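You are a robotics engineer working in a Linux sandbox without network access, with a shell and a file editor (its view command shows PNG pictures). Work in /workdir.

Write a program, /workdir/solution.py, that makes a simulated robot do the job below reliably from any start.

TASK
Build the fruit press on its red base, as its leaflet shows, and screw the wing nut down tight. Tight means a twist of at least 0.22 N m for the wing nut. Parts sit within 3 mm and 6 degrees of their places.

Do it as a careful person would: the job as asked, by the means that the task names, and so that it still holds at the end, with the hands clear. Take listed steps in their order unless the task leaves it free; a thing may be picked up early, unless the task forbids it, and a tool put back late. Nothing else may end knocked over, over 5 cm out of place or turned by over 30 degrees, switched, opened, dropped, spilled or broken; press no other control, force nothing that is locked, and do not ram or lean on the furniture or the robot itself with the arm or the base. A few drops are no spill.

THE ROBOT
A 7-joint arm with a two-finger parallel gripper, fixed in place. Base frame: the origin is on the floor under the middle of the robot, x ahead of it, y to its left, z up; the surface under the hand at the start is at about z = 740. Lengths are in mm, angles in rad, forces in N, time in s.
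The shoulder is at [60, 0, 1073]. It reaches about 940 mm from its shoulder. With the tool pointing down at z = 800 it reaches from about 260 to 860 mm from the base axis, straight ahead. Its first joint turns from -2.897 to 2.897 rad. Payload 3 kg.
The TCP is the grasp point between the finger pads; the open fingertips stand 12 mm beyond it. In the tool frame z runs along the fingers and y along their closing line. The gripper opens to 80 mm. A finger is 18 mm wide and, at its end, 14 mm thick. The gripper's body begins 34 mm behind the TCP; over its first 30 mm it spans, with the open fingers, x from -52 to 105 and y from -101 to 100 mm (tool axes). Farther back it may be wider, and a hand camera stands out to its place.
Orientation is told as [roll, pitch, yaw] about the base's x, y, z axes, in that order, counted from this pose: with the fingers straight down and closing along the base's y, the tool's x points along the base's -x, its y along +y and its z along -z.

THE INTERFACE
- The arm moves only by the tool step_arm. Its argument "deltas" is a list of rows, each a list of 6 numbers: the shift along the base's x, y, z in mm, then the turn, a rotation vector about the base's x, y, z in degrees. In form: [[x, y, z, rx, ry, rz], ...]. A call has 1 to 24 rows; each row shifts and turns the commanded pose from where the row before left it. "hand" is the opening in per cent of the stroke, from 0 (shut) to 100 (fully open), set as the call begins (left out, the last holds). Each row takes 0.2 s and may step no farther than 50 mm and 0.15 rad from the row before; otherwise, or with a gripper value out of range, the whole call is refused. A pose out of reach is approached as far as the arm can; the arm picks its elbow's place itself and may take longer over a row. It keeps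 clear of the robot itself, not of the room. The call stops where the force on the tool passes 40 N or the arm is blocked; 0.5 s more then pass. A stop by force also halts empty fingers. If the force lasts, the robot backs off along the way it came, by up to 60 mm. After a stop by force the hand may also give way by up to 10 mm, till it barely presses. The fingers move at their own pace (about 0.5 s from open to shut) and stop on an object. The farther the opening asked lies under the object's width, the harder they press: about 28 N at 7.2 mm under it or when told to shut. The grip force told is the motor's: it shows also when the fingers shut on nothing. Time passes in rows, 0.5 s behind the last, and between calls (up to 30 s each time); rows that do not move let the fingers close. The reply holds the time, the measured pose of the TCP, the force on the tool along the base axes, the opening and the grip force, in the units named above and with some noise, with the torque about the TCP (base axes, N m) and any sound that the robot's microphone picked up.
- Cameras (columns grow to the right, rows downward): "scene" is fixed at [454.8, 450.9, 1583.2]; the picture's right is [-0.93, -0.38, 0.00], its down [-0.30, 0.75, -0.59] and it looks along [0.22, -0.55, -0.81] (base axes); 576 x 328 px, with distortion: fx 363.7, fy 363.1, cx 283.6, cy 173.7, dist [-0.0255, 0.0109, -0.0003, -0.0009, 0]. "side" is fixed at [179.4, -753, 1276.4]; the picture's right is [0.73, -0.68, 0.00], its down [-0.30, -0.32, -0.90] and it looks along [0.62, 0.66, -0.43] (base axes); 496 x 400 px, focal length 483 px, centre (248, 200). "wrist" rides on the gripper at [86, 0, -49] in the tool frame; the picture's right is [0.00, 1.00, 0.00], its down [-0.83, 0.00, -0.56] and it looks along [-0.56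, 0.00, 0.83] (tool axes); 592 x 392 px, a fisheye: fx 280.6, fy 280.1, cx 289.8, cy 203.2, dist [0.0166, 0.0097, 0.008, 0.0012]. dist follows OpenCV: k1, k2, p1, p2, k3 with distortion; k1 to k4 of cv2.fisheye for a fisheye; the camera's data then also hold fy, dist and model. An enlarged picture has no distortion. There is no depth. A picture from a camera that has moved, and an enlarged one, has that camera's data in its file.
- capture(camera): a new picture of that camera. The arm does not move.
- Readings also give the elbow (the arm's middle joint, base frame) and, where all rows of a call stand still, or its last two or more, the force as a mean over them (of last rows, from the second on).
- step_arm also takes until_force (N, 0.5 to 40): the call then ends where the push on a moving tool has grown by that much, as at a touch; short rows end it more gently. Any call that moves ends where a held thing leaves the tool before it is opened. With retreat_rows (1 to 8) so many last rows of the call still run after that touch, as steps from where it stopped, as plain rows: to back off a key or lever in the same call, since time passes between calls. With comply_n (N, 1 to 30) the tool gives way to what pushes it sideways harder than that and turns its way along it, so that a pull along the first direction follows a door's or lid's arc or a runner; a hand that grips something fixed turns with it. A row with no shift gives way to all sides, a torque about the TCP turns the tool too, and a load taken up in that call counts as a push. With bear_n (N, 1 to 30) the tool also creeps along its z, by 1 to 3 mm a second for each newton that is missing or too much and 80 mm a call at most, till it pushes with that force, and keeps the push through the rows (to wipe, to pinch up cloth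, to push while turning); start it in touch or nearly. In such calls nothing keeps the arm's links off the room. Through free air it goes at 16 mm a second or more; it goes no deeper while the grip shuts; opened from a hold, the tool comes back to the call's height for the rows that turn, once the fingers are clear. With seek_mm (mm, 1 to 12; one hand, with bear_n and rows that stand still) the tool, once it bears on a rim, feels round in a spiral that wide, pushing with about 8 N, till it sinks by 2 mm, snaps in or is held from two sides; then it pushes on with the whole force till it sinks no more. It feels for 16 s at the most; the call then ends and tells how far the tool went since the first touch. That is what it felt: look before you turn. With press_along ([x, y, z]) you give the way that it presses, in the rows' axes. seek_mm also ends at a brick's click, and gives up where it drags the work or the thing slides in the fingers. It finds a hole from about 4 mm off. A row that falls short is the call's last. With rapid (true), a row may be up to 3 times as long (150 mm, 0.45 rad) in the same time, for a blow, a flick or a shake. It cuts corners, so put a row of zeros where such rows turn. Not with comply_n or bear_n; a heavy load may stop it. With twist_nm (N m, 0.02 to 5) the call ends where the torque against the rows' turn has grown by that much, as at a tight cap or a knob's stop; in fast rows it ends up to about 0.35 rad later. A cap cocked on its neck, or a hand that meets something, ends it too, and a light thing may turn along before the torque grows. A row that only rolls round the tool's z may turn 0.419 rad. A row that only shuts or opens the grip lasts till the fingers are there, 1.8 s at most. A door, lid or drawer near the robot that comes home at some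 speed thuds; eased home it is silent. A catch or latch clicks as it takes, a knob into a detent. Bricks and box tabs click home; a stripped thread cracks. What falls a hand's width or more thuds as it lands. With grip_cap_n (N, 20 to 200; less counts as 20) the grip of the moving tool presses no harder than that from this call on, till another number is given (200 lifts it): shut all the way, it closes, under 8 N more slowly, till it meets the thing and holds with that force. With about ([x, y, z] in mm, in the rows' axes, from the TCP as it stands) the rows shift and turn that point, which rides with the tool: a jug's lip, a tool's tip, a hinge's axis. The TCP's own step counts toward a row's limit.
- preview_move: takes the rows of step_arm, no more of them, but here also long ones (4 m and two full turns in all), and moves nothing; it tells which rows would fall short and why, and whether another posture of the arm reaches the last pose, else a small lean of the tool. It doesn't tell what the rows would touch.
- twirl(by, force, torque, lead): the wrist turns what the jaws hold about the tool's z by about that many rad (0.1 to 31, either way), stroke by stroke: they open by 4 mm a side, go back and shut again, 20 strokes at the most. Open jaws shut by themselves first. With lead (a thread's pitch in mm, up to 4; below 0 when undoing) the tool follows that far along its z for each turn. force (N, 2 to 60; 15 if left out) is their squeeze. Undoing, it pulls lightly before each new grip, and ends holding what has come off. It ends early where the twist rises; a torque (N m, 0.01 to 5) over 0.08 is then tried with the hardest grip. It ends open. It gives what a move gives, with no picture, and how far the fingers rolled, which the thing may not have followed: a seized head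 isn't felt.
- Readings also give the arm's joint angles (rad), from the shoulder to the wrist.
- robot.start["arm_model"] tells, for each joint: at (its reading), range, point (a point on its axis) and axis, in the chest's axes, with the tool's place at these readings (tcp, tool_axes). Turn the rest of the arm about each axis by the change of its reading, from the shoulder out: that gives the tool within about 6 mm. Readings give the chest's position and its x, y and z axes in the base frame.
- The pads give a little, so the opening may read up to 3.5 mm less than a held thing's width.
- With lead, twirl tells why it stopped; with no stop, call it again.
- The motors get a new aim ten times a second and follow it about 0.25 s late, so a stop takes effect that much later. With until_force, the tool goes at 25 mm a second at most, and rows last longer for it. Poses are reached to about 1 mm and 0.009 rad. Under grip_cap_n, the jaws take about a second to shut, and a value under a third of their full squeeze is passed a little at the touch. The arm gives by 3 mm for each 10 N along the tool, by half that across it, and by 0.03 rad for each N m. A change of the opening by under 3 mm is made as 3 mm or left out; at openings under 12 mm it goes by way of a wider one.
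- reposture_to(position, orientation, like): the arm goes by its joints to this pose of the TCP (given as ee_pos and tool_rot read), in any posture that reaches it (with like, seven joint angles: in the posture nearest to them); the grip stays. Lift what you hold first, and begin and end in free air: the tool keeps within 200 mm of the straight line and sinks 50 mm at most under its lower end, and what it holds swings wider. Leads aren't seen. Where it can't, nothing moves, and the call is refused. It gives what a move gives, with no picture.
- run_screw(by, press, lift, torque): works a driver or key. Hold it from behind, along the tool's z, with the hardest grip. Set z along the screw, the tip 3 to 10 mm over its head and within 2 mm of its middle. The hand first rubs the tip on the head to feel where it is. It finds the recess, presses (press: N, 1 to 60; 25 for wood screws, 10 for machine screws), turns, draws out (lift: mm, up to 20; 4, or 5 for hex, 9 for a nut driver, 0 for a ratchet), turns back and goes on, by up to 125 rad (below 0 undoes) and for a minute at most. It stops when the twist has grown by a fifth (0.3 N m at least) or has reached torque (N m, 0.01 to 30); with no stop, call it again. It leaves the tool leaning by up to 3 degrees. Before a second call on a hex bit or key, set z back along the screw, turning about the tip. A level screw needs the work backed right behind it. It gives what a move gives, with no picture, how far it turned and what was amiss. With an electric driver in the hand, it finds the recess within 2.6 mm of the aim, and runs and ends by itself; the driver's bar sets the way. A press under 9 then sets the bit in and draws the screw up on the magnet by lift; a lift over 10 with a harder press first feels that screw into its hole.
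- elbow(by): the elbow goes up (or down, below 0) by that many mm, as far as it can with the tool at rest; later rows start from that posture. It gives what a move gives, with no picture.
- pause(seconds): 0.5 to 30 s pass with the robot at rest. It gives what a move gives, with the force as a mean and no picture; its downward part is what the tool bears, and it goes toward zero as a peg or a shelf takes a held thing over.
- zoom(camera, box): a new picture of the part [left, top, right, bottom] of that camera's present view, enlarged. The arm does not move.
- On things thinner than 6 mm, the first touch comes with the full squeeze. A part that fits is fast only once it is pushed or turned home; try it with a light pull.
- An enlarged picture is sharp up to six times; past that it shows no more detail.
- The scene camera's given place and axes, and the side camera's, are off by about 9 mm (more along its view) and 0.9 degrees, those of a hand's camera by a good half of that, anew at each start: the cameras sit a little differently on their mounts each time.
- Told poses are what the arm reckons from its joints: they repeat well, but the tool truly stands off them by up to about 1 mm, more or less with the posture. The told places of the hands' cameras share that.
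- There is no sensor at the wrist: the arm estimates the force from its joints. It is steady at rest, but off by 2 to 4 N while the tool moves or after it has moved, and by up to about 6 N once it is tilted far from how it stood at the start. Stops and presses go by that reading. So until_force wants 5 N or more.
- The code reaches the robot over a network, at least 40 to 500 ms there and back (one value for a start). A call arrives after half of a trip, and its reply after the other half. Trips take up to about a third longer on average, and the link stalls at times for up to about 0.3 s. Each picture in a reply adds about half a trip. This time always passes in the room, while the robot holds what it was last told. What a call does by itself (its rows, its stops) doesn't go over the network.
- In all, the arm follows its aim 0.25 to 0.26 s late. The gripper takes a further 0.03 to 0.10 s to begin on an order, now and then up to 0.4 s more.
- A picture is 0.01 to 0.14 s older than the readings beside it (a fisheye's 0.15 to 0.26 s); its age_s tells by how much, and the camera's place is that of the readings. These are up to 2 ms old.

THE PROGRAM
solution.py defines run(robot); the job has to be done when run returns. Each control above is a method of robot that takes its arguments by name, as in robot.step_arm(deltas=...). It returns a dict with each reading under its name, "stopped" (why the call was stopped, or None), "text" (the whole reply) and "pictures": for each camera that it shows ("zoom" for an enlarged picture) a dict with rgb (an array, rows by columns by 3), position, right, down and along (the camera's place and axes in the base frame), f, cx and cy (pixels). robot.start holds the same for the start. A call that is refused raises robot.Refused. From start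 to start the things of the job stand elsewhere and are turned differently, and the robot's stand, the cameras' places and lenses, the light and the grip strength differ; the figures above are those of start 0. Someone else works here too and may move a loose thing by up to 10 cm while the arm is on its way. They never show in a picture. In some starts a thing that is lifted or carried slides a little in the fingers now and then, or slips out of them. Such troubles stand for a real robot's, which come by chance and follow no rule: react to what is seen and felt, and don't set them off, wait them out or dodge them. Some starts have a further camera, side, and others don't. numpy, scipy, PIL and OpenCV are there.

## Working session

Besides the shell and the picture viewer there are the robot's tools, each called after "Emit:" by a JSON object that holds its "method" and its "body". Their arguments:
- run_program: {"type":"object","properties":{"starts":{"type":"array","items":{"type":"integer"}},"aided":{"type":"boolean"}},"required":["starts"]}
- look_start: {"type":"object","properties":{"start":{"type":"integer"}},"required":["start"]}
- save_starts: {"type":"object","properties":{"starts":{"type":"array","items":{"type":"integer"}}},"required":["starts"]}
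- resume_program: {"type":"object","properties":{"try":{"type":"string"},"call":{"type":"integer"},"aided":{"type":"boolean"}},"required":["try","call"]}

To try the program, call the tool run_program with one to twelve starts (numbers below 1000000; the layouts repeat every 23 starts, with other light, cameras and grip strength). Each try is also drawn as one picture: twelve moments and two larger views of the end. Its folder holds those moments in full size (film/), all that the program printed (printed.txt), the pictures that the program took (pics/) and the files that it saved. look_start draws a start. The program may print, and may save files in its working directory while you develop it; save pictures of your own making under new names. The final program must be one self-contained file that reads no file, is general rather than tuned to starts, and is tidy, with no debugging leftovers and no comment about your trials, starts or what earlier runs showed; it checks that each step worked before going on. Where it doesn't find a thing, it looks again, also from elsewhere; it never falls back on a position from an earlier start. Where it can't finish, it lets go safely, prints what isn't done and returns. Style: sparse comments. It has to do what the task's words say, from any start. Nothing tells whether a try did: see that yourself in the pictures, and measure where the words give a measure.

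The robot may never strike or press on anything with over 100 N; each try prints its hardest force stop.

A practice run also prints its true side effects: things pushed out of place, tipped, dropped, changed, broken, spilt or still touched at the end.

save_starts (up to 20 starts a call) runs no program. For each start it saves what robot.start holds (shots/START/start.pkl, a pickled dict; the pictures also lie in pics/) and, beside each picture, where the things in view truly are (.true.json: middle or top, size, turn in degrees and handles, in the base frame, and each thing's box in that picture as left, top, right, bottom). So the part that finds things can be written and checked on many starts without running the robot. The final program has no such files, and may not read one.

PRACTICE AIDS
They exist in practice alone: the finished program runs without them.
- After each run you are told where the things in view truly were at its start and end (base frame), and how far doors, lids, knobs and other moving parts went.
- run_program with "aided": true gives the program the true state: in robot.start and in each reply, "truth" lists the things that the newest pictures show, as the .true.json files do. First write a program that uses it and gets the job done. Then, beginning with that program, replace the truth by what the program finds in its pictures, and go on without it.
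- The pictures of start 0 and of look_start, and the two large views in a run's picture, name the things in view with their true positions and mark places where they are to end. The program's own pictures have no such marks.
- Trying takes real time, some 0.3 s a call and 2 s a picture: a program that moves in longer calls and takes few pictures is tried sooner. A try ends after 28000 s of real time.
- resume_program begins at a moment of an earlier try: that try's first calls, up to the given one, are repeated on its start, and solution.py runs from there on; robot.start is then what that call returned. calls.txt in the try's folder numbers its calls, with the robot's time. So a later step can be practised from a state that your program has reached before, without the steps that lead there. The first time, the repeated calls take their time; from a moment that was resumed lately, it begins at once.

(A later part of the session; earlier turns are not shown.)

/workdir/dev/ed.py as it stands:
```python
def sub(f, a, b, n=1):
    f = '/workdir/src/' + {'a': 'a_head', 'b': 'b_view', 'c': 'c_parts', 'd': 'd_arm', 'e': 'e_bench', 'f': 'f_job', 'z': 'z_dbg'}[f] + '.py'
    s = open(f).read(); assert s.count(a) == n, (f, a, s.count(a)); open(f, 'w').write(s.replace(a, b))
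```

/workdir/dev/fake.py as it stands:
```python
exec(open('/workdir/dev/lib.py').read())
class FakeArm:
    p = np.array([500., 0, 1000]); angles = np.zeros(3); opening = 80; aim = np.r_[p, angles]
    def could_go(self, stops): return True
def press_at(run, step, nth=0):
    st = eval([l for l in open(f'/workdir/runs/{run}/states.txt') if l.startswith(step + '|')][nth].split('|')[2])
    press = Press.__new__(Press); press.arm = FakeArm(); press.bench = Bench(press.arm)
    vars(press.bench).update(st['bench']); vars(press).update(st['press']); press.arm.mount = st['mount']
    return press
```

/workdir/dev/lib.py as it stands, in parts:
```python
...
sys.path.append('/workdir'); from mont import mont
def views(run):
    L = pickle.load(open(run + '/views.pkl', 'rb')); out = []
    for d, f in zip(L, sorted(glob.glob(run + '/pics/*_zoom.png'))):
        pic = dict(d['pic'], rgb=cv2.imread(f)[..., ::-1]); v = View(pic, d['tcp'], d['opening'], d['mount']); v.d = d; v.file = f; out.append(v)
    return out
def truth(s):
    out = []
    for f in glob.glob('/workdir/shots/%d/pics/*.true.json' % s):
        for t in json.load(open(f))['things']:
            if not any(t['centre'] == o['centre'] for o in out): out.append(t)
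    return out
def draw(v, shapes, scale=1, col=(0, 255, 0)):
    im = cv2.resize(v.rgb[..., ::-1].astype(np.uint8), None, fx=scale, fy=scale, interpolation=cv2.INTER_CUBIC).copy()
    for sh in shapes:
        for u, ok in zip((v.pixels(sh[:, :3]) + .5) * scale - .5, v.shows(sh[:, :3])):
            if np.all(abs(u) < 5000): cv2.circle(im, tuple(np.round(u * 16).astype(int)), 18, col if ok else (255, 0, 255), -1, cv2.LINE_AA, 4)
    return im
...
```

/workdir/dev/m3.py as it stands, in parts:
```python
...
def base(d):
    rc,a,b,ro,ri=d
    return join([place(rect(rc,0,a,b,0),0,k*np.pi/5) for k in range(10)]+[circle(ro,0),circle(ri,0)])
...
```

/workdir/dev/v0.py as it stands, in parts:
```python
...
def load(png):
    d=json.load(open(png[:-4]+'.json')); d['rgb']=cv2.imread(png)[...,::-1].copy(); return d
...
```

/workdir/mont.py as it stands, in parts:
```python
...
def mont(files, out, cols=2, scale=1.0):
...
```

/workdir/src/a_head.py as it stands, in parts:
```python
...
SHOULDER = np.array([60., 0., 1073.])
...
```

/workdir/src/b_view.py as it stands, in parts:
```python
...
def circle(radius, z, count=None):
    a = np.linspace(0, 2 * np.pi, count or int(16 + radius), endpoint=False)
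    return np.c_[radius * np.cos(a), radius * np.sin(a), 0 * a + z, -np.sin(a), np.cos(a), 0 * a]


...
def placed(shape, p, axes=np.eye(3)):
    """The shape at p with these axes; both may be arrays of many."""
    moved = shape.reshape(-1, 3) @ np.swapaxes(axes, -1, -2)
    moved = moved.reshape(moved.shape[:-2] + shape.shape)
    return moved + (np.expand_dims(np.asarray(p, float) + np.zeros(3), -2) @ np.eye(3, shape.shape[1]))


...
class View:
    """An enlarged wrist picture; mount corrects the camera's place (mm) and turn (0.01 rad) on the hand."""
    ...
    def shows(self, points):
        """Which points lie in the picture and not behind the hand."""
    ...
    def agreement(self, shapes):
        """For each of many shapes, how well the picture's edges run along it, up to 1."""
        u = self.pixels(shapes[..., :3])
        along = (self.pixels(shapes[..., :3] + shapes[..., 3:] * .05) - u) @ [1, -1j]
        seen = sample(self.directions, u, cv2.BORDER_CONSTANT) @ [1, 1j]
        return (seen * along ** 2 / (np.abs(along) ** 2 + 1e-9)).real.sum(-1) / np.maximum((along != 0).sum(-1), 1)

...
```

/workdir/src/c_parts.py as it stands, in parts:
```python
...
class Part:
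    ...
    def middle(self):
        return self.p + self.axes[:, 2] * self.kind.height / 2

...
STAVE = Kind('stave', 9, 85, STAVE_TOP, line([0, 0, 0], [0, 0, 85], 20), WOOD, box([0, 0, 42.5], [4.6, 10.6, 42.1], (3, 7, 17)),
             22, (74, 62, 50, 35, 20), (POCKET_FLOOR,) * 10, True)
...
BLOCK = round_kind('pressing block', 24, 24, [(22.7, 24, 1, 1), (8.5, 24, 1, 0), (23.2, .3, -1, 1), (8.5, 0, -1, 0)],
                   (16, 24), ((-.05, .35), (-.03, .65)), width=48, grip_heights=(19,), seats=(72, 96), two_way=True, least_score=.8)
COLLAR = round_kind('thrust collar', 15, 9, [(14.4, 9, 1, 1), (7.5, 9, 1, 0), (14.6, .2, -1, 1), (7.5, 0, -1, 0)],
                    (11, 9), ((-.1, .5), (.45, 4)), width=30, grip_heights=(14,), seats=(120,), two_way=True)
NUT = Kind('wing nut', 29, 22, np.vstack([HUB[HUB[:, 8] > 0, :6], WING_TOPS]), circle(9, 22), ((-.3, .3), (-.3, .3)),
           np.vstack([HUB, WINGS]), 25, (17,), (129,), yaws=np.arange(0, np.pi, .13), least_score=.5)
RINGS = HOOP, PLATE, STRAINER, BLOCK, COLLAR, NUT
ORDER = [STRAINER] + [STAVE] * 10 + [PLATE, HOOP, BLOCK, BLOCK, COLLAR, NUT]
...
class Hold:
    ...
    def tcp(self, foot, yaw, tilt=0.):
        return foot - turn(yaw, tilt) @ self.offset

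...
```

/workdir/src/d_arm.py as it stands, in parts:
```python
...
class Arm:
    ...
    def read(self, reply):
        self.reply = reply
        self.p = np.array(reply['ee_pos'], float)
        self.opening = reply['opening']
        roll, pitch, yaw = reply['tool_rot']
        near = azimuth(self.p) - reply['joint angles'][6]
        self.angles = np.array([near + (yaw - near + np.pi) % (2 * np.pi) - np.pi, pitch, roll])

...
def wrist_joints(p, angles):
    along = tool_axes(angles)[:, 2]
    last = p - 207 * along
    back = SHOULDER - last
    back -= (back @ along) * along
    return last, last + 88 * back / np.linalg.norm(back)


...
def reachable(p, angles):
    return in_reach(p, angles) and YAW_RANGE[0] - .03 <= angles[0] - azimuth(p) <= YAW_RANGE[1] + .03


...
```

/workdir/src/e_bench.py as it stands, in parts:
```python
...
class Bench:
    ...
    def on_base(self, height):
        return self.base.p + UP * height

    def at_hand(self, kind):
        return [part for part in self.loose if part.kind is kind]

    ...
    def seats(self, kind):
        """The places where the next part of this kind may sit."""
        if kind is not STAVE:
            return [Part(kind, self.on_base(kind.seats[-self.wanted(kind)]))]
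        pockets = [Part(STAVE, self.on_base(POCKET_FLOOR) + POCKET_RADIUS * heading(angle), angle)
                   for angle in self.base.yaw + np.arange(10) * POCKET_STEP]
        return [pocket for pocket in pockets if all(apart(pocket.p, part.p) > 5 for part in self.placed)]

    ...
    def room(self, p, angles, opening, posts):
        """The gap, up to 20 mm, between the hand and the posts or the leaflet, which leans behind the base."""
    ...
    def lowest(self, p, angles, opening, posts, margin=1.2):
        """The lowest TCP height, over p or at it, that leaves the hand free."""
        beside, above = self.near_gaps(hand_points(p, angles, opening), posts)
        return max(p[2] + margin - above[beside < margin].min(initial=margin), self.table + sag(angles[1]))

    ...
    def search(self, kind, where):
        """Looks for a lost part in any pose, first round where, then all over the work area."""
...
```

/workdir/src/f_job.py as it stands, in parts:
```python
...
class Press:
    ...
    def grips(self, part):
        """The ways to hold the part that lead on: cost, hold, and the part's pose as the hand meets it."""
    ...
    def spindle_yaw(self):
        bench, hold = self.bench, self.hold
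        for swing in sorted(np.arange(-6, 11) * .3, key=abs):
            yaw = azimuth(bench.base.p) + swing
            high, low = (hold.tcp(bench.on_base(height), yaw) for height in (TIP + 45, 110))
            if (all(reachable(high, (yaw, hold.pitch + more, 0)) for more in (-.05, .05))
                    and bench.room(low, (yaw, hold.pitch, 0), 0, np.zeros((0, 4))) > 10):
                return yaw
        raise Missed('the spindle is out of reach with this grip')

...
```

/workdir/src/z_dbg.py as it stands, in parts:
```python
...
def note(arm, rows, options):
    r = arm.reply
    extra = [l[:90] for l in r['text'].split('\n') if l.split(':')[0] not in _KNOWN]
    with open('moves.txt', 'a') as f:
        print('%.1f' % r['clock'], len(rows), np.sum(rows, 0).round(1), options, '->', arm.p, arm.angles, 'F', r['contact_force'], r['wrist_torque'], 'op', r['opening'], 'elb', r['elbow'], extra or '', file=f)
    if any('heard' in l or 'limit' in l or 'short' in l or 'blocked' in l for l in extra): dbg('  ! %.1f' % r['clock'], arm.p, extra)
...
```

```bash
cd /workdir; grep -h " seat " runs/028_start*/log.txt runs/027_start*/log.txt | grep -v "seat stave" | cut -d' ' -f3- | sort | cut -c1-100; grep -h "seat stave" runs/028_start*/log.txt | awk '{print $(NF-3), $(NF-2)}' | sort -n | head -8
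```

```text
seat pressing block [ 0.11 -0.39 -1.59] 0.68 0.71 [0.25 0.32]
seat pressing block [ 0.37  0.3  -1.47] 0.79 0.76 [0.2  0.28]
seat pressing block [ 0.38 -2.16  6.7 ] 0.55 0.61 [0.01 0.02]
seat pressing block [ 0.38 -2.31  6.89] 0.55 0.6 [0.01 0.02]
seat pressing block [ 0.52 -2.16  6.59] 0.53 0.6 [0.   0.02]
seat pressing block [ 0.54 -2.32  6.93] 0.6 0.61 [0.01 0.01]
seat pressing block [ 0.56 -2.21  6.64] 0.58 0.62 [0.02 0.02]
seat pressing block [ 0.62 -2.41  6.55] 0.55 0.62 [0.01 0.02]
seat pressing block [ 0.81 -2.15  6.84] 0.55 0.64 [0.01 0.01]
seat pressing block [ 2.61 -0.4   6.86] 0.56 0.64 [0.01 0.02]
seat pressing block [-0.1  -0.49 -1.69] 0.74 0.71 [0.23 0.32]
seat pressing block [-0.17  2.21  7.23] 0.61 0.68 [0.05 0.21]
seat pressing block [-0.25 -1.11  3.39] 0.6 0.73 [-0.01  0.01]
seat pressing block [-0.36 -2.23  7.07] 0.58 0.65 [0.03 0.03]
seat pressing block [-0.37  2.26  7.01] 0.6 0.6 [0.01 0.01]
seat pressing block [-0.4   2.22  7.37] 0.58 0.61 [0.01 0.01]
seat pressing block [-0.48  2.1   7.42] 0.61 0.69 [0.07 0.21]
seat pressing block [-0.51 -2.09  6.91] 0.58 0.66 [0.02 0.03]
seat pressing block [-0.52  2.17  6.9 ] 0.53 0.62 [0.02 0.02]
seat pressing block [-0.52  2.2   7.06] 0.55 0.62 [0.01 0.02]
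seat pressing block [-0.53  0.17  2.64] 0.53 0.65 [0.18 0.25]
seat pressing block [-0.56  0.24  2.96] 0.61 0.74 [0.03 0.03]
seat pressing block [-0.58 -1.97  6.76] 0.53 0.63 [0.02 0.02]
seat pressing block [-0.63 -0.58  2.75] 0.6 0.75 [0.03 0.04]
seat pressing block [-0.64 -0.05  2.46] 0.53 0.62 [0.2 0.3]
seat pressing block [-0.67  0.03  2.89] 0.61 0.71 [0.   0.01]
seat pressing block [-0.7  -0.34  2.76] 0.53 0.72 [0.02 0.03]
seat pressing block [-0.75 -0.27  2.42] 0.61 0.7 [-0.    0.01]
seat pressing block [-0.77  0.05  2.76] 0.55 0.55 [0.21 0.28]
seat pressing block [-0.85  0.34  2.73] 0.65 0.73 [-0.02  0.03]
seat pressing block [-0.87  0.7   3.16] 0.6 0.72 [0.01 0.05]
seat pressing block [-0.92 -0.15  2.87] 0.53 0.61 [0.15 0.25]
seat pressing block [-0.95 -0.28  2.58] 0.56 0.69 [0.23 0.34]
seat pressing block [-0.98 -0.16  2.06] 0.6 0.54 [0.17 0.22]
seat pressing block [-1.22  1.81  7.03] 0.58 0.61 [0.03 0.03]
seat pressing block [-1.23  1.61  6.82] 0.56 0.63 [0.01 0.03]
seat pressing block [-1.23  1.62  6.79] 0.58 0.61 [0.03 0.03]
seat pressing block [-1.24  1.65  6.85] 0.6 0.61 [0.02 0.03]
seat pressing block [-1.39  1.71  6.62] 0.58 0.6 [0.03 0.03]
seat pressing block [-1.4   1.92  6.65] 0.6 0.61 [0.02 0.03]
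seat pressing block [-1.43 -1.4   6.89] 0.58 0.64 [0.02 0.03]
seat pressing block [-1.55 -0.99  7.01] 0.6 0.65 [0.01 0.03]
seat pressing block [-1.56 -0.84  7.32] 0.58 0.63 [0.02 0.03]
seat pressing block [-1.57 -1.92  7.1 ] 0.53 0.65 [0.03 0.19]
seat pressing block [-1.59 -0.86  6.91] 0.58 0.65 [0.02 0.03]
seat pressing block [-1.61 -0.81  6.83] 0.58 0.65 [0.03 0.02]
seat pressing block [-1.64 -1.13  6.81] 0.56 0.64 [0.   0.03]
seat pressing block [-1.65 -0.86  6.89] 0.61 0.64 [0.02 0.03]
seat pressing block [-1.86 -0.15  6.84] 0.58 0.62 [0.03 0.03]
seat pressing block [-2.04  0.37  7.11] 0.58 0.64 [0.02 0.03]
seat pressing block [-2.04 -0.    6.99] 0.6 0.64 [0.02 0.02]
seat pressing block [-2.1   0.08  7.03] 0.55 0.65 [0.02 0.02]
seat pressing block [-2.37  0.54  6.93] 0.53 0.65 [0.03 0.16]
seat pressing block [-2.44  0.6   7.24] 0.55 0.66 [0.02 0.16]
seat pressing block [0.65 1.96 7.15] 0.55 0.67 [0.08 0.22]
seat pressing block [0.87 2.3  7.04] 0.55 0.62 [0.01 0.01]
seat pressing plate [ 0.23 -0.15  0.81] 0.78 0.62 [0.04 0.04]
seat pressing plate [ 0.27 -0.43  0.36] 0.73 0.58 [0.18 0.21]
seat pressing plate [-0.05  0.34 -0.04] 0.92 0.65 [0.32 0.33]
seat pressing plate [-0.11  0.18  0.89] 0.72 0.6 [0.16 0.12]
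seat pressing plate [-0.12  0.6   1.96] 0.72 0.54 [0.07 0.09]
seat pressing plate [-0.23 -0.31  0.62] 0.74 0.55 [0.12 0.08]
seat pressing plate [-0.41  0.51  2.92] 0.71 0.6 [0.23 0.2 ]
seat pressing plate [-0.53  0.17  1.2 ] 0.71 0.52 [0.24 0.21]
seat pressing plate [-0.75 -0.17  1.08] 0.74 0.52 [0.27 0.16]
seat pressing plate [0.23 0.25 0.68] 0.69 0.56 [0.29 0.25]
seat strainer [ 0.51 -0.35 -3.54] 0.91 0.73 [-0.01 -0.01]
seat strainer [ 0.55  0.53 -2.95] 0.94 0.78 [-0.04 -0.  ]
seat strainer [ 0.64 -0.62 -2.21] 0.89 0.8 [-0.01 -0.  ]
seat strainer [ 0.99 -0.06 -3.09] 0.93 0.73 [-0.01 -0.  ]
seat strainer [ 1.08  0.16 -3.13] 0.92 0.75 [-0.02 -0.01]
seat strainer [ 1.14  0.2  -3.29] 0.87 0.76 [-0.01 -0.  ]
seat strainer [ 1.34 -0.24 -4.03] 0.94 0.75 [-0.01 -0.  ]
seat strainer [ 1.39 -0.07 -3.29] 0.91 0.73 [-0.01 -0.  ]
seat strainer [ 1.64 -0.27 -2.08] 0.91 0.71 [-0.01 -0.01]
seat strainer [ 2.   -0.01 -2.47] 0.93 0.74 [-0.03 -0.01]
seat thrust collar [ 0.04 -1.88  5.13] 0.68 0.74 [0.18 1.13]
seat thrust collar [ 0.42 -0.36  1.  ] 0.53 0.63 [0.08 0.27]
seat thrust collar [-0.18  0.43  4.17] 0.55 0.6 [0.18 1.22]
seat thrust collar [-0.28 -0.22  1.24] 0.58 0.67 [0.14 0.52]
seat thrust collar [-0.29 -0.58  1.36] 0.51 0.59 [0.15 0.68]
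seat thrust collar [-0.4   0.16  1.52] 0.58 0.66 [0.13 0.72]
seat thrust collar [-0.89  0.05  4.07] 0.58 0.59 [0.13 0.38]
seat thrust collar [-1.1   0.31  4.02] 0.58 0.54 [0.13 0.38]
seat thrust collar [-1.1  -0.55  5.23] 0.68 0.71 [0.14 0.92]
seat top hoop [ 0.17 -0.15 -0.44] 0.9 0.97 [ 0.47 -0.06]
seat top hoop [ 0.23 -0.14 -0.29] 0.89 0.98 [ 0.45 -0.04]
seat top hoop [ 0.5   0.28 -0.13] 0.9 0.97 [ 0.47 -0.06]
seat top hoop [ 0.77  0.31 -0.04] 0.94 0.98 [ 0.48 -0.  ]
seat top hoop [ 0.83 -0.58  0.39] 0.92 0.97 [ 0.45 -0.03]
seat top hoop [-0.02  0.62 -0.02] 0.9 0.98 [ 0.4  -0.04]
seat top hoop [-0.09  0.82 -0.1 ] 0.85 0.97 [0.64 0.01]
seat top hoop [-0.35  0.27 -0.17] 0.87 0.97 [ 0.53 -0.04]
seat top hoop [1.01 0.71 0.04] 0.9 0.96 [0.64 0.01]
0.71 0.72
0.71 0.79
0.73 [0.24
0.74 0.65
0.74 0.74
0.74 0.74
0.76 0.7
0.76 0.83
```

```bash
cd /workdir; cat > dev/t_seat.py <<'E'
exec(open('/workdir/dev/fake.py').read())
import re
ims = []
for run in '028_start3', '028_start2', '028_start9':
    V = views('runs/' + run); b = press_at(run, 'strainer').bench
    L = [l for l in open(f'runs/{run}/log.txt') if re.search('seat (pressing block|thrust)', l)]
    L = L[:3] + L[-1:]
    for n, l in enumerate(L):
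        i = int(l[1:].split()[0]); v = V[i]
        kind = COLLAR if 'thrust' in l else BLOCK
        z = 120 if kind is COLLAR else 72 if n == 0 else 96
        ims.append(draw(v, [placed(kind.shape, b.on_base(z))], 1))
mont(ims, 'pics/seat.png', 4, .8)
E
python3 dev/t_seat.py
```

```text
bash:  5927 Killed                     python3 dev/t_seat.py
```

View /workdir/pics/seat.png

```text
The path /workdir/pics/seat.png does not exist. Please provide a valid path.
```

```bash
cd /workdir; python3 - <<'E'
s=open('dev/lib.py').read()
a=s.index('def views(run):'); b=s.index('def truth')
s=s[:a]+'''class views:
    def __init__(self, run):
        self.L = pickle.load(open(run + '/views.pkl', 'rb')); self.F = sorted(glob.glob(run + '/pics/*_zoom.png'), key=lambda f: int(f.split('/')[-1].split('_')[0]))
    def __len__(self): return min(len(self.L), len(self.F))
    def __getitem__(self, i):
        if isinstance(i, slice): return [self[k] for k in range(*i.indices(len(self)))]
        d, f = self.L[i], self.F[i]
        v = View(dict(d['pic'], rgb=cv2.imread(f)[..., ::-1]), d['tcp'], d['opening'], d['mount']); v.d = d; v.file = f
        return v
'''+s[b:]
open('dev/lib.py','w').write(s)
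E
python3 dev/t_seat.py; free -m; du -sh runs; df -h /workdir | tail -1
```

```text
               total        used        free      shared  buff/cache   available
Mem:            3984         421        3479          13         308        3563
Swap:              0           0           0
2.1G	runs
/dev/vda        252G  3.5G   78G   5% /
```

View /workdir/pics/seat.png

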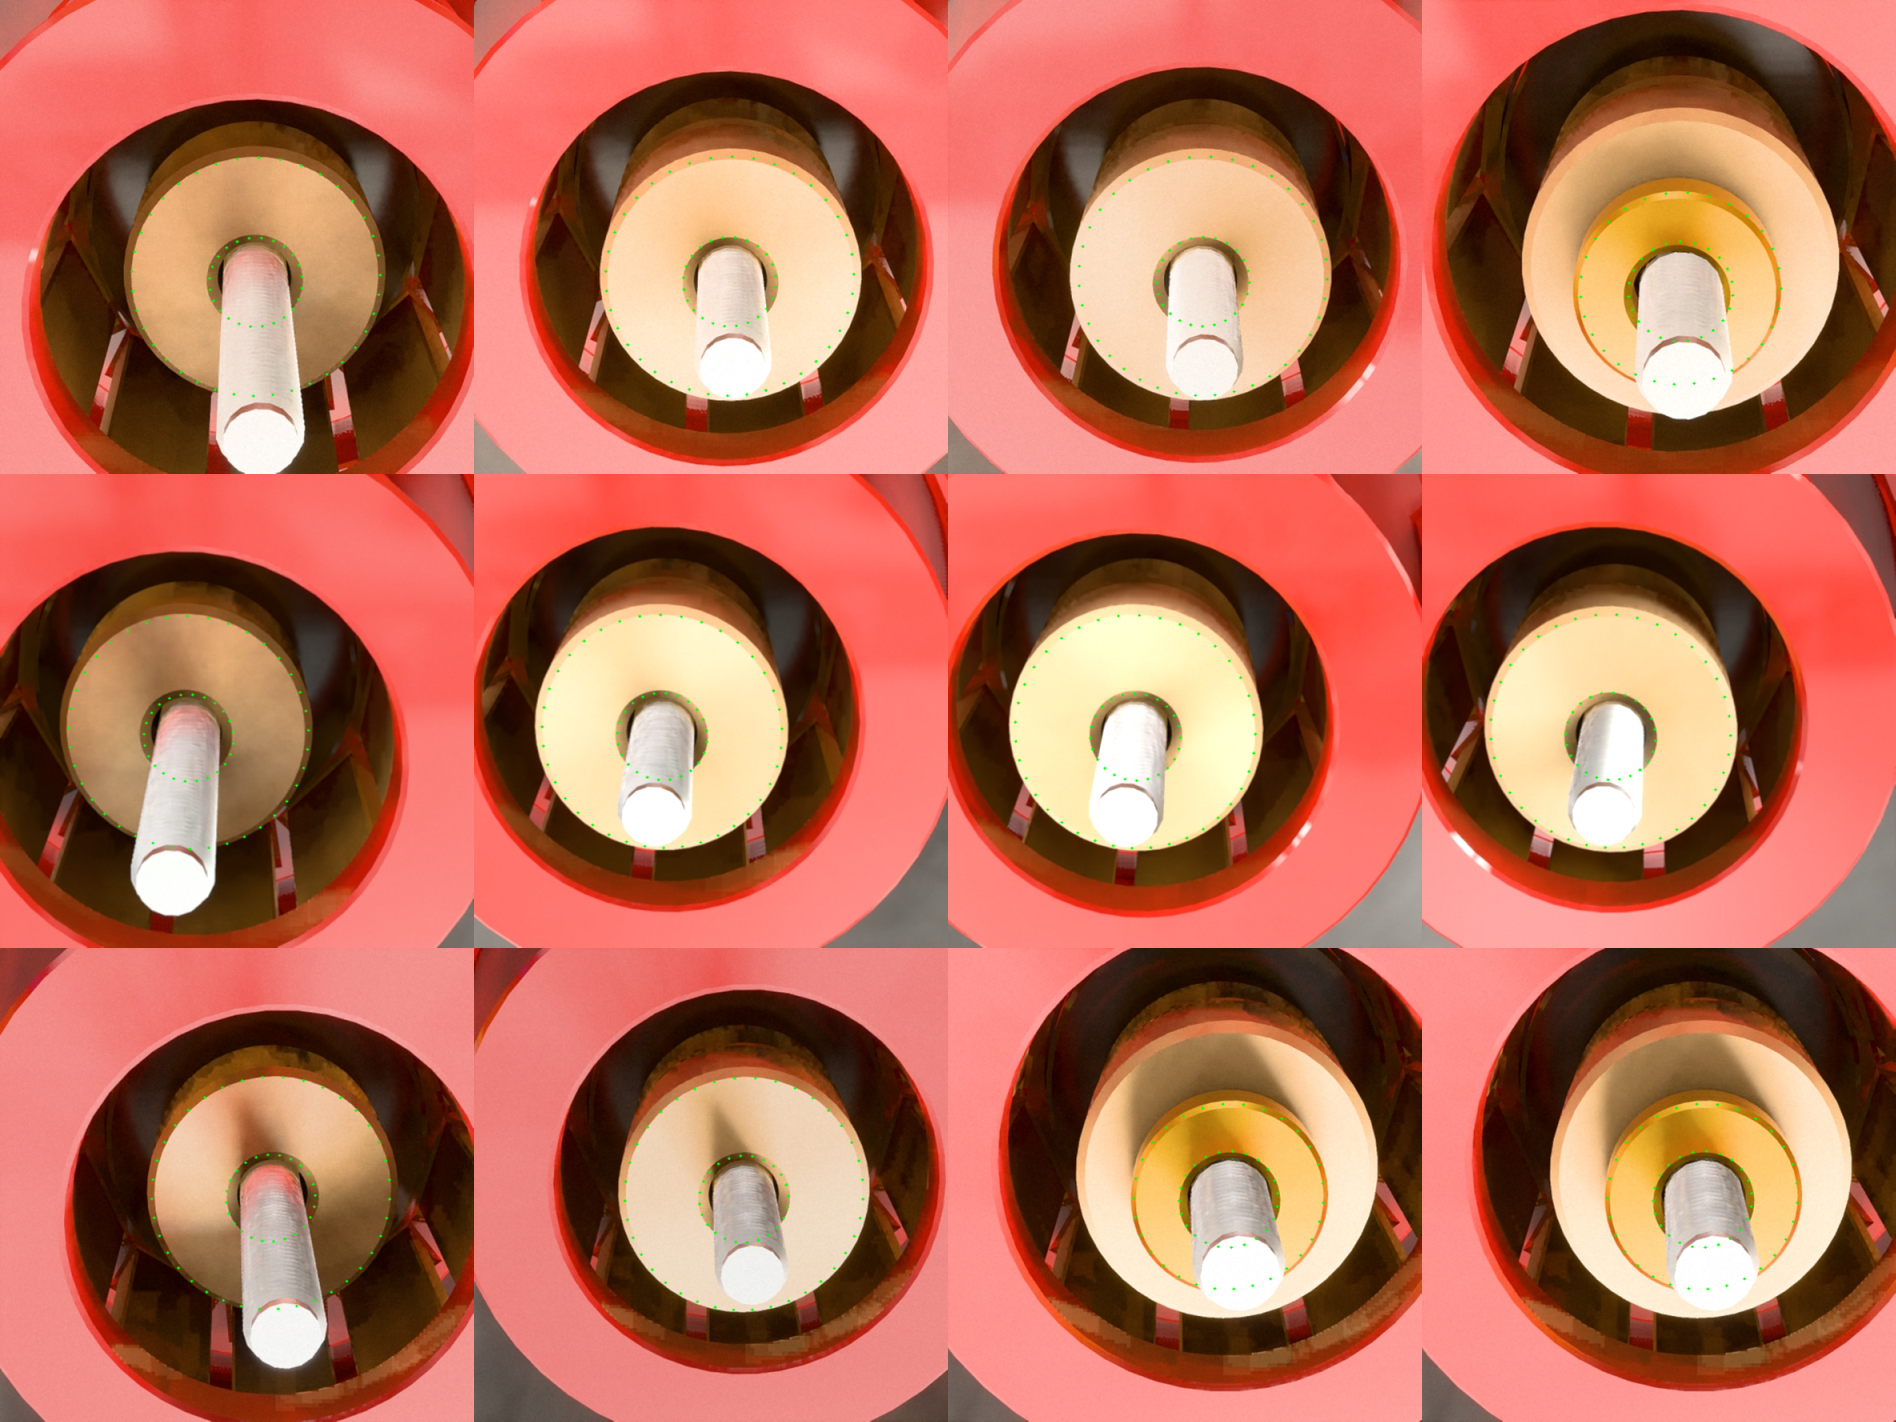

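```bash
cd /workdir; grep -h -B1 "out of reach" runs/028_start*/moves.txt | cut -c1-130 | grep -v "^--" | head -24; cat > dev/t_reach.py <<'E'
UPTO='d'; exec(open('/workdir/dev/lib.py').read())
import re
rows = []
for f in glob.glob('runs/02[378]_start*/moves.txt'):
    for l in open(f):
        m = re.search(r'-> \[(.*?)\] \[(.*?)\]', l)
        p, a = (np.array(g.split(), float) for g in m.groups())
        d = np.linalg.norm(wrist_joints(p, a)[1] - SHOULDER)
        if 'out of reach' in l: print(f[5:17], l.split()[0], p, a, round(d, 1), l[l.index('out of reach') + 48:][:60].strip())
        else: rows.append(d)
print(np.sort(rows)[-30:])
E
python3 dev/t_reach.py
```

```text
768.8 2 [ 0.   0.  -0.   7.3  4.2  0.1] {} -> [ 795.9 -441.5  943.4] [2.11 0.45 0.  ] F [2.4, -1.7, 1.6] [0.14, 0.36, -0.23] op 29
771.2 24 [ -34.8  328.3    0.     0.    -0.  -189.4] {} -> [ 785.9 -350.5  943.3] [1.19 0.45 0.  ] F [0.6, -1.1, 0.6] [0.22, 0.17,
772.2 20 [ -26.   250.7    0.3    0.5    6.4 -145. ] {} -> [ 784.5 -347.6  943. ] [1.16 0.45 0.  ] F [1.1, -1.0, 1.2] [0.13, 0.06,
773.5 19 [ -24.6  247.8  -10.     0.6    6.4 -143.6] {} -> [ 783.3 -344.6  942. ] [1.14 0.45 0.  ] F [0.2, -1.2, 2.0] [0.08, -0.06
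1042.1 1 [0. 0. 0. 0. 0. 0.] {} -> [ 662.9 -453.1 1058.1] [-0.1  -0.06  0.  ] F [-0.1, 0.7, -2.2] [-0.04, 0.09, 0.13] op 79.8 elb 
1049.4 16 [ 61.8 707.1   9.3  -1.5  11.3  26.4] {'hand': 100.0} -> [ 725.2  249.2 1067.9] [0.36 0.14 0.  ] F [-0.8, -0.7, -1.0] [0
1323.6 1 [0. 0. 0. 0. 0. 0.] {} -> [ 723.   252.9 1066.9] [0.37 0.14 0.  ] F [-0.7, 0.4, -1.3] [-0.07, 0.01, 0.05] op 79.8 elb [36
1324.5 11 [-29.9  67.6  -9.1  -3.  -10.2 -74.5] {'hand': 100.0} -> [ 723.   252.9 1066.9] [0.37 0.14 0.  ] F [-0.7, 0.4, -1.3] [-0
1552.0 1 [0. 0. 0. 0. 0. 0.] {} -> [ 663.3 -453.1 1057.5] [-0.1  -0.06 -0.  ] F [-0.9, -0.3, -0.9] [-0.03, -0.05, 0.15] op 79.8 el
1560.1 16 [ 61.7 707.2   9.5  -1.5  11.2  26.3] {'hand': 100.0} -> [ 725.5  248.1 1066.9] [0.37 0.14 0.  ] F [-0.6, -0.9, -0.8] [0
1863.7 1 [0. 0. 0. 0. 0. 0.] {} -> [ 663.8 -453.6 1058.2] [-0.1  -0.06  0.  ] F [1.0, 0.0, 0.2] [0.03, 0.1, -0.06] op 79.8 elb [22
1871.6 16 [ 61.5 707.3   9.2  -1.5  11.2  26.4] {'hand': 100.0} -> [ 724.5  248.6 1068. ] [ 0.36  0.14 -0.  ] F [0.9, -1.5, -1.0] 
2108.5 1 [-18.4   0.4   0.3  -0.   -0.1   0.1] {'hand': 100.0} -> [ 795.1 -376.7  995.5] [2.74 0.45 0.  ] F [1.2, -1.0, 1.2] [0.11
2110.9 24 [  -0.     3.2    2.8   26.7   -4.  -151.3] {'hand': 100.0} -> [ 793.9 -374.9  995.3] [1.81 0.22 0.  ] F [1.4, -0.6, -0.
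2111.7 22 [   0.9    1.9    3.8   15.1  -20.9 -136.1] {'hand': 100.0} -> [ 793.5 -374.2  996.6] [1.79 0.22 0.  ] F [1.0, -0.5, -0.
2112.6 21 [  32.5    1.2    2.5   15.   -21.2 -134.8] {'hand': 100.0} -> [ 792.  -374.   996.1] [1.78 0.21 0.  ] F [1.4, -0.3, 0.5
2389.4 1 [0. 0. 0. 0. 0. 0.] {} -> [ 663.  -452.8 1058.1] [-0.09 -0.06  0.  ] F [2.9, -0.6, 0.7] [-0.01, 0.38, 0.11] op 79.8 elb [
2397.0 16 [ 61.7 707.    9.3  -1.5  11.2  26.3] {'hand': 100.0} -> [ 725.3  249.4 1067.6] [0.36 0.13 0.  ] F [2.9, -1.9, -2.2] [0.
2668.2 1 [0. 0. 0. 0. 0. 0.] {} -> [ 663.7 -452.8 1057.7] [-0.1  -0.06  0.  ] F [2.3, -0.8, -0.2] [0.08, 0.41, 0.1] op 79.8 elb [2
2675.6 16 [ 61.5 707.    9.3  -1.6  11.2  26.4] {'hand': 100.0} -> [ 723.8  251.1 1067.1] [0.36 0.13 0.  ] F [1.4, -0.7, -1.0] [-0
028_start3/m 1049.4 [ 725.2  249.2 1067.9] [0.36 0.14 0.  ] 685.7 row 16 (row 16: joint 1 at its end (1 is a']
028_start3/m 1324.5 [ 723.   252.9 1066.9] [0.37 0.14 0.  ] 684.7 row 1 (row 1: joint 1 at its end (1 is at ']
028_start3/m 1560.1 [ 725.5  248.1 1066.9] [0.37 0.14 0.  ] 685.3 row 16 (row 16: joint 1 at its end (1 is a']
028_start3/m 1871.6 [ 724.5  248.6 1068. ] [ 0.36  0.14 -0.  ] 684.9 row 16 (row 16: joint 1 at its end (1 is a']
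028_start3/m 2110.9 [ 793.9 -374.9  995.3] [1.81 0.22 0.  ] 717.0 row 9 (row 9: the arm is stretched; short ']
028_start3/m 2111.7 [ 793.5 -374.2  996.6] [1.79 0.22 0.  ] 717.3 row 1 (row 1: the arm is stretched; short ']
028_start3/m 2112.6 [ 792.  -374.   996.1] [1.78 0.21 0.  ] 717.4 row 1 (row 1: the arm is stretched; short ']
028_start3/m 2397.0 [ 725.3  249.4 1067.6] [0.36 0.13 0.  ] 683.6 row 16 (row 16: joint 1 at its end (1 is a']
028_start3/m 2675.6 [ 723.8  251.1 1067.1] [0.36 0.13 0.  ] 682.6 row 16 (row 16: joint 1 at its end (1 is a']
028_start0/m 771.2 [ 785.9 -350.5  943.3] [1.19 0.45 0.  ] 719.2 row 7 (row 7: the arm is stretched; short ']
028_start0/m 772.2 [ 784.5 -347.6  943. ] [1.16 0.45 0.  ] 719.7 row 1 (row 1: the arm is stretched; short ']
028_start0/m 773.5 [ 783.3 -344.6  942. ] [1.14 0.45 0.  ] 719.4 row 1 (row 1: the arm is stretched; short ']
[705.81 705.82 705.88 705.91 705.93 705.95 705.95 706.   706.01 706.03 706.04 706.05 706.05 706.1  706.12 706.14 706.23 706.73 706.73 707.18 707.3  707.31 707.48 707.79 707.93 707.95 708.36 718.72 719.51 719.51]
```

```bash
cd /workdir; awk '$1>690 && $1<1070' runs/028_start3/moves.txt | grep -v " 1 \[0. 0. 0. 0. 0. 0.\]" | sed -E 's/^([0-9.]+ [0-9]+) .*-> (\[[^]]*\] \[[^]]*\]).* elb (\[[^]]*\])(.{0,30}).*/\1 \2 \3 \4/' | awk 'NR%2==0' | head -70
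```

```text
711.1 4 [818.8  -6.8 993.1] [-0.52 -0.06 -0.  ] [337.1, -83.0, 1224.9]  
716.1 5 [818.7 -17.7 993.9] [ 0.48 -0.06  0.  ] [336.0, -109.0, 1210.0]  
730.9 13 [ 486.3   91.6 1057.5] [-1.26 -0.06  0.01] [62.9, -89.9, 1386.9]  
738.3 11 [ 493.5  -55.8 1058.1] [ 1.34 -0.07  0.  ] [59.9, -278.9, 1243.0]  
754.8 13 [ 523.4 -145.4 1057.6] [-1.76 -0.06 -0.  ] [64.0, -106.9, 1382.0]  
762.1 11 [ 458.5 -277.3 1057.2] [ 0.85 -0.06  0.  ] [-27.1, -270.8, 1232.9]  
773.2 4 [ 704.8 -392.3 1058.3] [-1.1  -0.06  0.  ] [248.1, -224.1, 1218.0]  
778.1 5 [ 662.9 -452.8 1057.4] [-0.09 -0.06  0.  ] [218.1, -253.0, 1206.1]  
788.6 9 [ 718.   -85.8 1012.8] [1.11 0.09 0.  ] [265.9, -203.0, 1224.1]  
797.2 10 [ 724.7 -103.  1066.4] [-0.15  0.24  0.  ] [301.1, -152.8, 1231.0]  
804.8 11 [ 590.8  -82.5 1043.2] [-0.15 -0.21 -0.01] [104.1, -238.0, 1292.1]  
825.8 12 [ 748.4 -106.2 1005.6] [-0.15  0.24  0.  ] [321.9, -148.9, 1198.2]  
833.4 11 [ 676.2  -95.8 1007.6] [-0.15 -0.21 -0.  ] [184.1, -230.1, 1269.1]  
856.4 10 [853.7 -42.3 938. ] [-0.05 -0.16  0.  ] [351.0, -125.0, 1153.0]  
861.7 5 [845.2 -42.3 936.7] [-0.05 -0.21  0.  ] [338.0, -145.9, 1163.0]  
878.3 6 [ 724.5 -216.4 1067.7] [-0.31  0.14  0.  ] [278.1, -187.0, 1227.9]  
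885.6 11 [ 626.4 -183.2 1042.7] [-0.31 -0.21 -0.01] [117.0, -238.9, 1288.0]  
908.3 14 [ 756.8 -127.8 1002. ] [-0.56  0.35 -0.  ] [346.0, -125.1, 1167.9]  
912.7 10 [ 710.2  -89.7 1011.3] [-1.45 -0.06  0.  ] [242.9, -176.1, 1278.1]  
917.1 11 [ 675.7  -94.3 1007.6] [-0.15 -0.22 -0.01] [183.9, -233.1, 1266.0]  
940.8 11 [ 754.8   20.1 1067.1] [ 0.02  0.24 -0.  ] [345.0, -76.0, 1212.9]  
948.3 11 [ 619.2   16.4 1043.5] [ 0.03 -0.21 -0.  ] [165.9, -221.0, 1289.0]  
973.3 11 [829.9 -11.3 997.7] [-0.02  0.04  0.  ] [365.0, -71.0, 1165.1]  
978.2 5 [789.1 -10.3 993.8] [-0.01 -0.21 -0.  ] [298.0, -171.9, 1216.0]  
990.6 7 [ 556.1   21.4 1064.3] [ 0.04  0.34 -0.01] [203.2, -195.0, 1293.0]  
998.3 11 [ 390.5   13.2 1043.8] [ 0.05 -0.21  0.  ] [-34.9, -277.1, 1218.1]  
1013.8 16 [ 551.6 -241.4 1064.7] [-0.46  0.34  0.  ] [137.9, -249.0, 1270.1]  
1021.5 11 [ 401.9 -166.7 1044.3] [-0.45 -0.21 -0.  ] [-109.0, -223.0, 1241.1]  
1033.8 11 [ 676.1 -416.8 1058. ] [-0.6  -0.06  0.  ] [216.9, -252.1, 1207.9]  
1038.7 5 [ 640.  -392.3 1043.5] [-0.6  -0.21 -0.  ] [136.0, -276.0, 1229.9]  
1049.4 16 [ 725.2  249.2 1067.9] [0.36 0.14 0.  ] [365.1, -4.1, 1189.1]  ['out of reach, approached as
1055.6 9 [ 710.3  -84.5 1012.7] [1.57 0.09 0.  ] [267.0, -235.0, 1165.1]  
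1063.6 6 [ 724.6 -102.8 1067.1] [-0.15  0.24  0.  ] [310.9, -169.9, 1194.9]  
```

```bash
cd /workdir; python3 - <<'E'
exec(open('/workdir/dev/ed.py').read())
sub('z', "'elb', r['elbow'], extra", "'elb', r['elbow'], 'J', np.round(r['joint angles'], 2), extra")
E
cat > dev/t_elb.py <<'E'
import re, glob, numpy as np
for f in sorted(glob.glob('runs/02[378]_start*/moves.txt')):
    E = np.array([eval(re.search(r'elb (\[.*?\])', l).group(1)) for l in open(f)]); P = np.array([np.array(re.search(r'-> \[(.*?)\]', l).group(1).split(), float) for l in open(f)])
    d = E[:, :2] - [60, 0]; az = np.arctan2(P[:, 1], P[:, 0] - 60); side = -d[:, 0] * np.sin(az) + d[:, 1] * np.cos(az)
    print(f[5:17], 'side', np.percentile(side, [0, 10, 50, 90, 100]).round(), 'z', E[:, 2].min(), 'xmin', E[:, 0].min(), 'y', E[:, 1].min(), E[:, 1].max())
E
python3 dev/t_elb.py; python3 -c "
import pickle; d=pickle.load(open('shots/0/start.pkl','rb')); print(d['arm_model'])"
```

```text
023_start10/ side [-283. -255. -170.  133.  173.] z 1117.0 xmin -30.0 y -273.0 238.9
023_start11/ side [-97. -15.  20.  64. 105.] z 1166.0 xmin -24.9 y -94.1 177.0
023_start3/m side [-26.  40.  87. 115. 145.] z 1049.8 xmin 74.0 y -117.2 167.0
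023_start4/m side [-261. -206.   49.  120.  184.] z 1115.9 xmin -39.0 y -205.9 242.9
023_start5/m side [-85. -37. -11.  78. 127.] z 1135.9 xmin -15.0 y -46.0 216.0
023_start6/m side [-86.  24.  76. 170. 201.] z 1175.1 xmin -30.9 y -70.0 278.9
023_start7/m side [-62.  21.  68. 153. 182.] z 1162.8 xmin 29.9 y -81.9 182.1
023_start8/m side [-43.   9.  55.  89. 125.] z 1200.9 xmin 26.9 y -143.0 140.8
023_start9/m side [-99.  53. 103. 136. 187.] z 1116.9 xmin 24.8 y -93.1 201.1
027_start1/m side [-157. -120.   37.  150.  194.] z 1120.9 xmin -28.9 y -242.9 148.1
027_start3/m side [-144.    4.   84.  119.  143.] z 1176.0 xmin 74.2 y -143.9 165.1
027_start9/m side [-291. -267. -193.  -52.  117.] z 1089.1 xmin -117.9 y -300.0 142.1
028_start0/m side [-63.  18.  79. 130. 156.] z 1043.1 xmin -8.2 y -134.1 190.1
028_start10/ side [-124.   50.  113.  186.  210.] z 1167.0 xmin -40.9 y -108.0 245.0
028_start11/ side [-61. -17.   1.  27.  65.] z 1169.1 xmin -21.1 y -92.0 162.1
028_start2/m side [-55.  -9.  33. 142. 322.] z 1080.1 xmin -78.0 y -179.0 303.9
028_start3/m side [-306. -248. -127.   88.  141.] z 1028.0 xmin -110.8 y -313.1 165.1
028_start8/m side [-41.  44. 104. 159. 184.] z 1126.0 xmin 26.0 y -193.0 190.9
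028_start9/m side [-192. -148.   78.  128.  182.] z 1121.9 xmin 25.9 y -207.0 196.0
{'at': [-0.14294, -0.42726, -0.45483, 2.2965, -0.19391, 1.23936, -0.49829], 'range': [[-2.86234, 2.86234], [-1.72788, 1.72788], [-2.86234, 2.86234], [0.10472, 3.03687], [-2.86234, 2.86234], [-0.57596, 3.12414], [-3.64774, 2.07694]], 'point': [[60.0, 0.0, 0.0], [60.0, 0.0, 0.0], [-69.6, 18.7, 287.6], [-8.0, -26.8, 318.3], [326.5, -226.8, 269.8], [326.5, -226.8, 269.8], [403.8, -268.8, 162.8]], 'axis': [[0.0, 0.0, 1.0], [0.1425, 0.9898, 0.0], [-0.4102, 0.0591, 0.9101], [0.5238, 0.8322, 0.1821], [0.8307, -0.4517, -0.3255], [0.4776, 0.8786, -0.0001], [-0.0002, -0.0001, -1.0]], 'slides': [False, False, False, False, False, False, False], 'tcp': [403.8, -268.8, 62.8], 'tool_axes': [[-1.0, -0.0004, 0.0002], [-0.0004, 1.0, -0.0001], [-0.0002, -0.0001, -1.0]]}
```

```bash
cd /workdir; cat > dev/t.py <<'E'
exec(open('/workdir/dev/fake.py').read())
press = press_at('028_start11', 'strainer'); b = press.bench
nut = b.at_hand(NUT)[0]; print(nut.p - b.base.p, nut.yaw, np.array(b.base_posts) - [*b.base.p[:2], 0, b.table])
V = views('runs/028_start11')
ims = [draw(V[i], [nut.edges, np.vstack([placed(circle(r, 0), [x, y, t]) for x, y, r, t in b.base_posts])], 1) for i in range(len(V)) if i < 17 and V[i].shows(nut.middle[None])[0]]
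mont(ims[:6], 'pics/t.png', 3, .8)
posts = b.posts(skip=[nut])
for cost, hold, pose, pitch in press.grips(nut):
    p, angles = hold.tcp(pose.p, pose.yaw, pose.tilt), (pose.yaw, pitch, 0.)
    if pitch in (0, -.3, .3, -.6, .6) and reachable(p, angles): print(np.round(angles, 2), round(hold.spin, 2), b.lowest(p, angles, hold.width + 8, posts, 1.5) - p[2], round(b.room(p, angles, hold.width + 8, posts), 1))
E
python3 dev/t.py
```

```text
[-108.28    7.19    0.  ] 0.8057077349424993 [[  0.     0.    77.    44.2 ]
 [-82.     0.01  12.    40.  ]
 [-93.     0.01   9.    40.  ]
 [ -0.01 -80.    13.    12.  ]
 [  0.01  80.    13.    12.  ]
 [  0.     0.     5.5  162.  ]]
[-0.77  0.    0.  ] -1.57 40.700000000000045 -1.9
[-0.77 -0.3   0.  ] -1.57 35.38063628009593 -2.2
[-0.77  0.3   0.  ] -1.57 31.146635108743908 -5.5
[-0.77 -0.6   0.  ] -1.57 33.07732660916713 -4.2
[-0.77  0.6   0.  ] -1.57 80.74311543838701 -15.8
[0.54 0.   0.  ] 0.26 36.5 -6.5
[ 0.54 -0.3   0.  ] 0.26 35.17015907002394 -6.5
[0.54 0.3  0.  ] 0.26 36.5 -6.5
[ 0.54 -0.6   0.  ] 0.26 36.5 -7.4
[0.54 0.6  0.  ] 0.26 80.74311543838701 -15.8
[0.81 0.   0.  ] 0.0 36.5 -8.0
[ 0.81 -0.3   0.  ] 0.0 36.5 -11.0
[0.81 0.3  0.  ] 0.0 36.5 -9.3
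[ 0.81 -0.6   0.  ] 0.0 36.5 -16.1
[0.81 0.6  0.  ] 0.0 72.83812081085648 -9.9
[1.07 0.   0.  ] -0.26 40.700000000000045 -10.0
[ 1.07 -0.3   0.  ] -0.26 36.71047721007187 -11.0
[1.07 0.3  0.  ] -0.26 104.15542944917195 -11.0
[ 1.07 -0.6   0.  ] -0.26 36.5 -21.6
[1.07 0.6  0.  ] -0.26 115.38010496138622 -10.4
[2.38 0.   0.  ] -1.57 40.700000000000045 -1.9
[ 2.38 -0.3   0.  ] -1.57 31.146635108743908 -14.7
[2.38 0.3  0.  ] -1.57 35.38063628009593 -2.2
[ 2.38 -0.6   0.  ] -1.57 80.74311543838701 -31.5
[2.38 0.6  0.  ] -1.57 33.07732660916713 -4.2
```

View /workdir/pics/t.png

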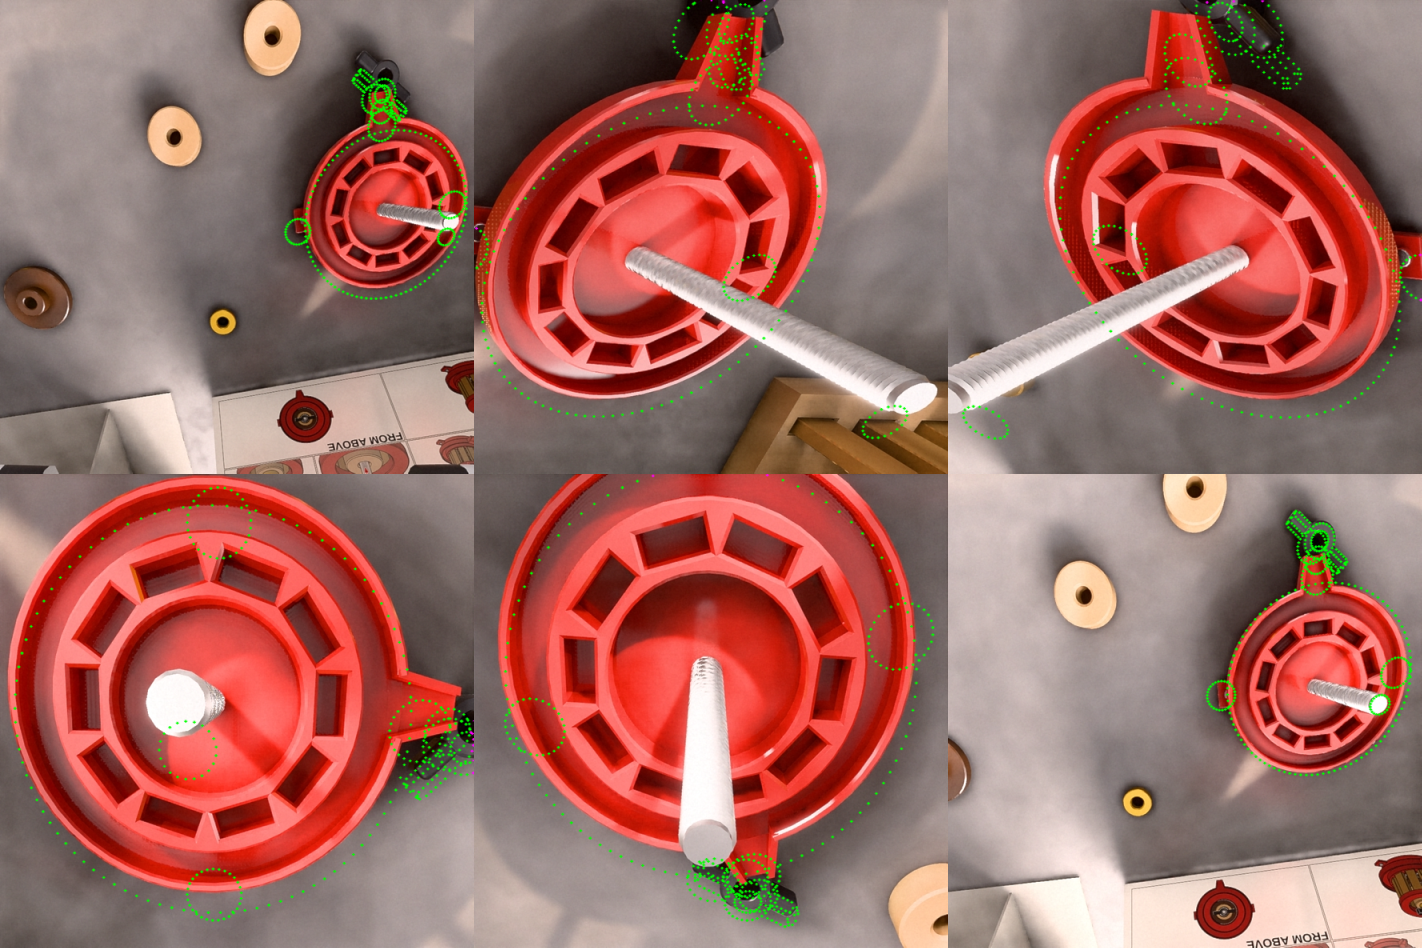

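```bash
cd /workdir; cat > dev/t_seat2.py <<'E'
exec(open('/workdir/dev/fake.py').read())
import re
from collections import defaultdict
R = defaultdict(list)
K = {k.name: k for k in RINGS}
def test(v, kind, p):
    steps = np.array(list(product(np.arange(-2, 2.1, .4), np.arange(-2, 2.1, .4), [0])))
    steps = steps[np.hypot(*steps[:, :2].T) < 2.05]
    return v.agreement(placed(kind.shape, p + steps)).max()
for run in [f[5:] for f in glob.glob('runs/02[78]_start*')]:
    V = views('runs/' + run); b = press_at(run, 'strainer').bench; nb = 0
    seen = Counter()
    for l in open(f'runs/{run}/log.txt'):
        m = re.search(r'^\[(\d+) \d+\] seat ([a-z ]+) \[', l)
        if not m or m.group(2) == 'stave': continue
        kind = K[m.group(2)]; seen[kind] += 1
        if seen[kind] > 4: continue
        z = kind.seats[min(seen[kind] - 1, len(kind.seats) - 1)]
        v = V[int(m.group(1))]
        R[kind.name, z].append([test(v, kind, b.on_base(z + d)) for d in (0, -6, 6, -12, 12, 24)] + [test(v, k, b.on_base(k.seats[0])) for k in [ORDER[ORDER.index(kind) + 1 + (kind is BLOCK)]] if k is not STAVE])
for k, r in R.items(): print(k, len(r), 'min', np.min(r, 0)[0].round(2), 'med', np.median(r, 0), 'max', np.max(r, 0))
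E
python3 dev/t_seat2.py
```

```text
('strainer', 30) 10 min 0.7 med [0.73 0.74 0.64 0.43 0.56 0.37] max [0.79 0.79 0.7  0.47 0.64 0.42]
('pressing plate', 46) 10 min 0.52 med [0.57 0.37 0.53 0.25 0.37 0.16 0.16] max [0.66 0.42 0.59 0.29 0.44 0.18 0.19]
('top hoop', 107) 9 min 0.96 med [0.97 0.53 0.49 0.5  0.32 0.2  0.24] max [0.98 0.56 0.62 0.52 0.37 0.24 0.26]
('pressing block', 72) 9 min 0.67 med [0.72 0.51 0.55 0.36 0.29 0.13 0.12] max [0.8  0.6  0.66 0.39 0.38 0.23 0.17]
('pressing block', 96) 13 min 0.62 med [0.67 0.47 0.68 0.3  0.39 0.21 0.23] max [0.72 0.52 0.72 0.43 0.52 0.26 0.28]
('thrust collar', 120) 9 min 0.62 med [0.64 0.5  0.71 0.36 0.33 0.24 0.14] max [0.68 0.58 0.75 0.4  0.41 0.29 0.24]
```

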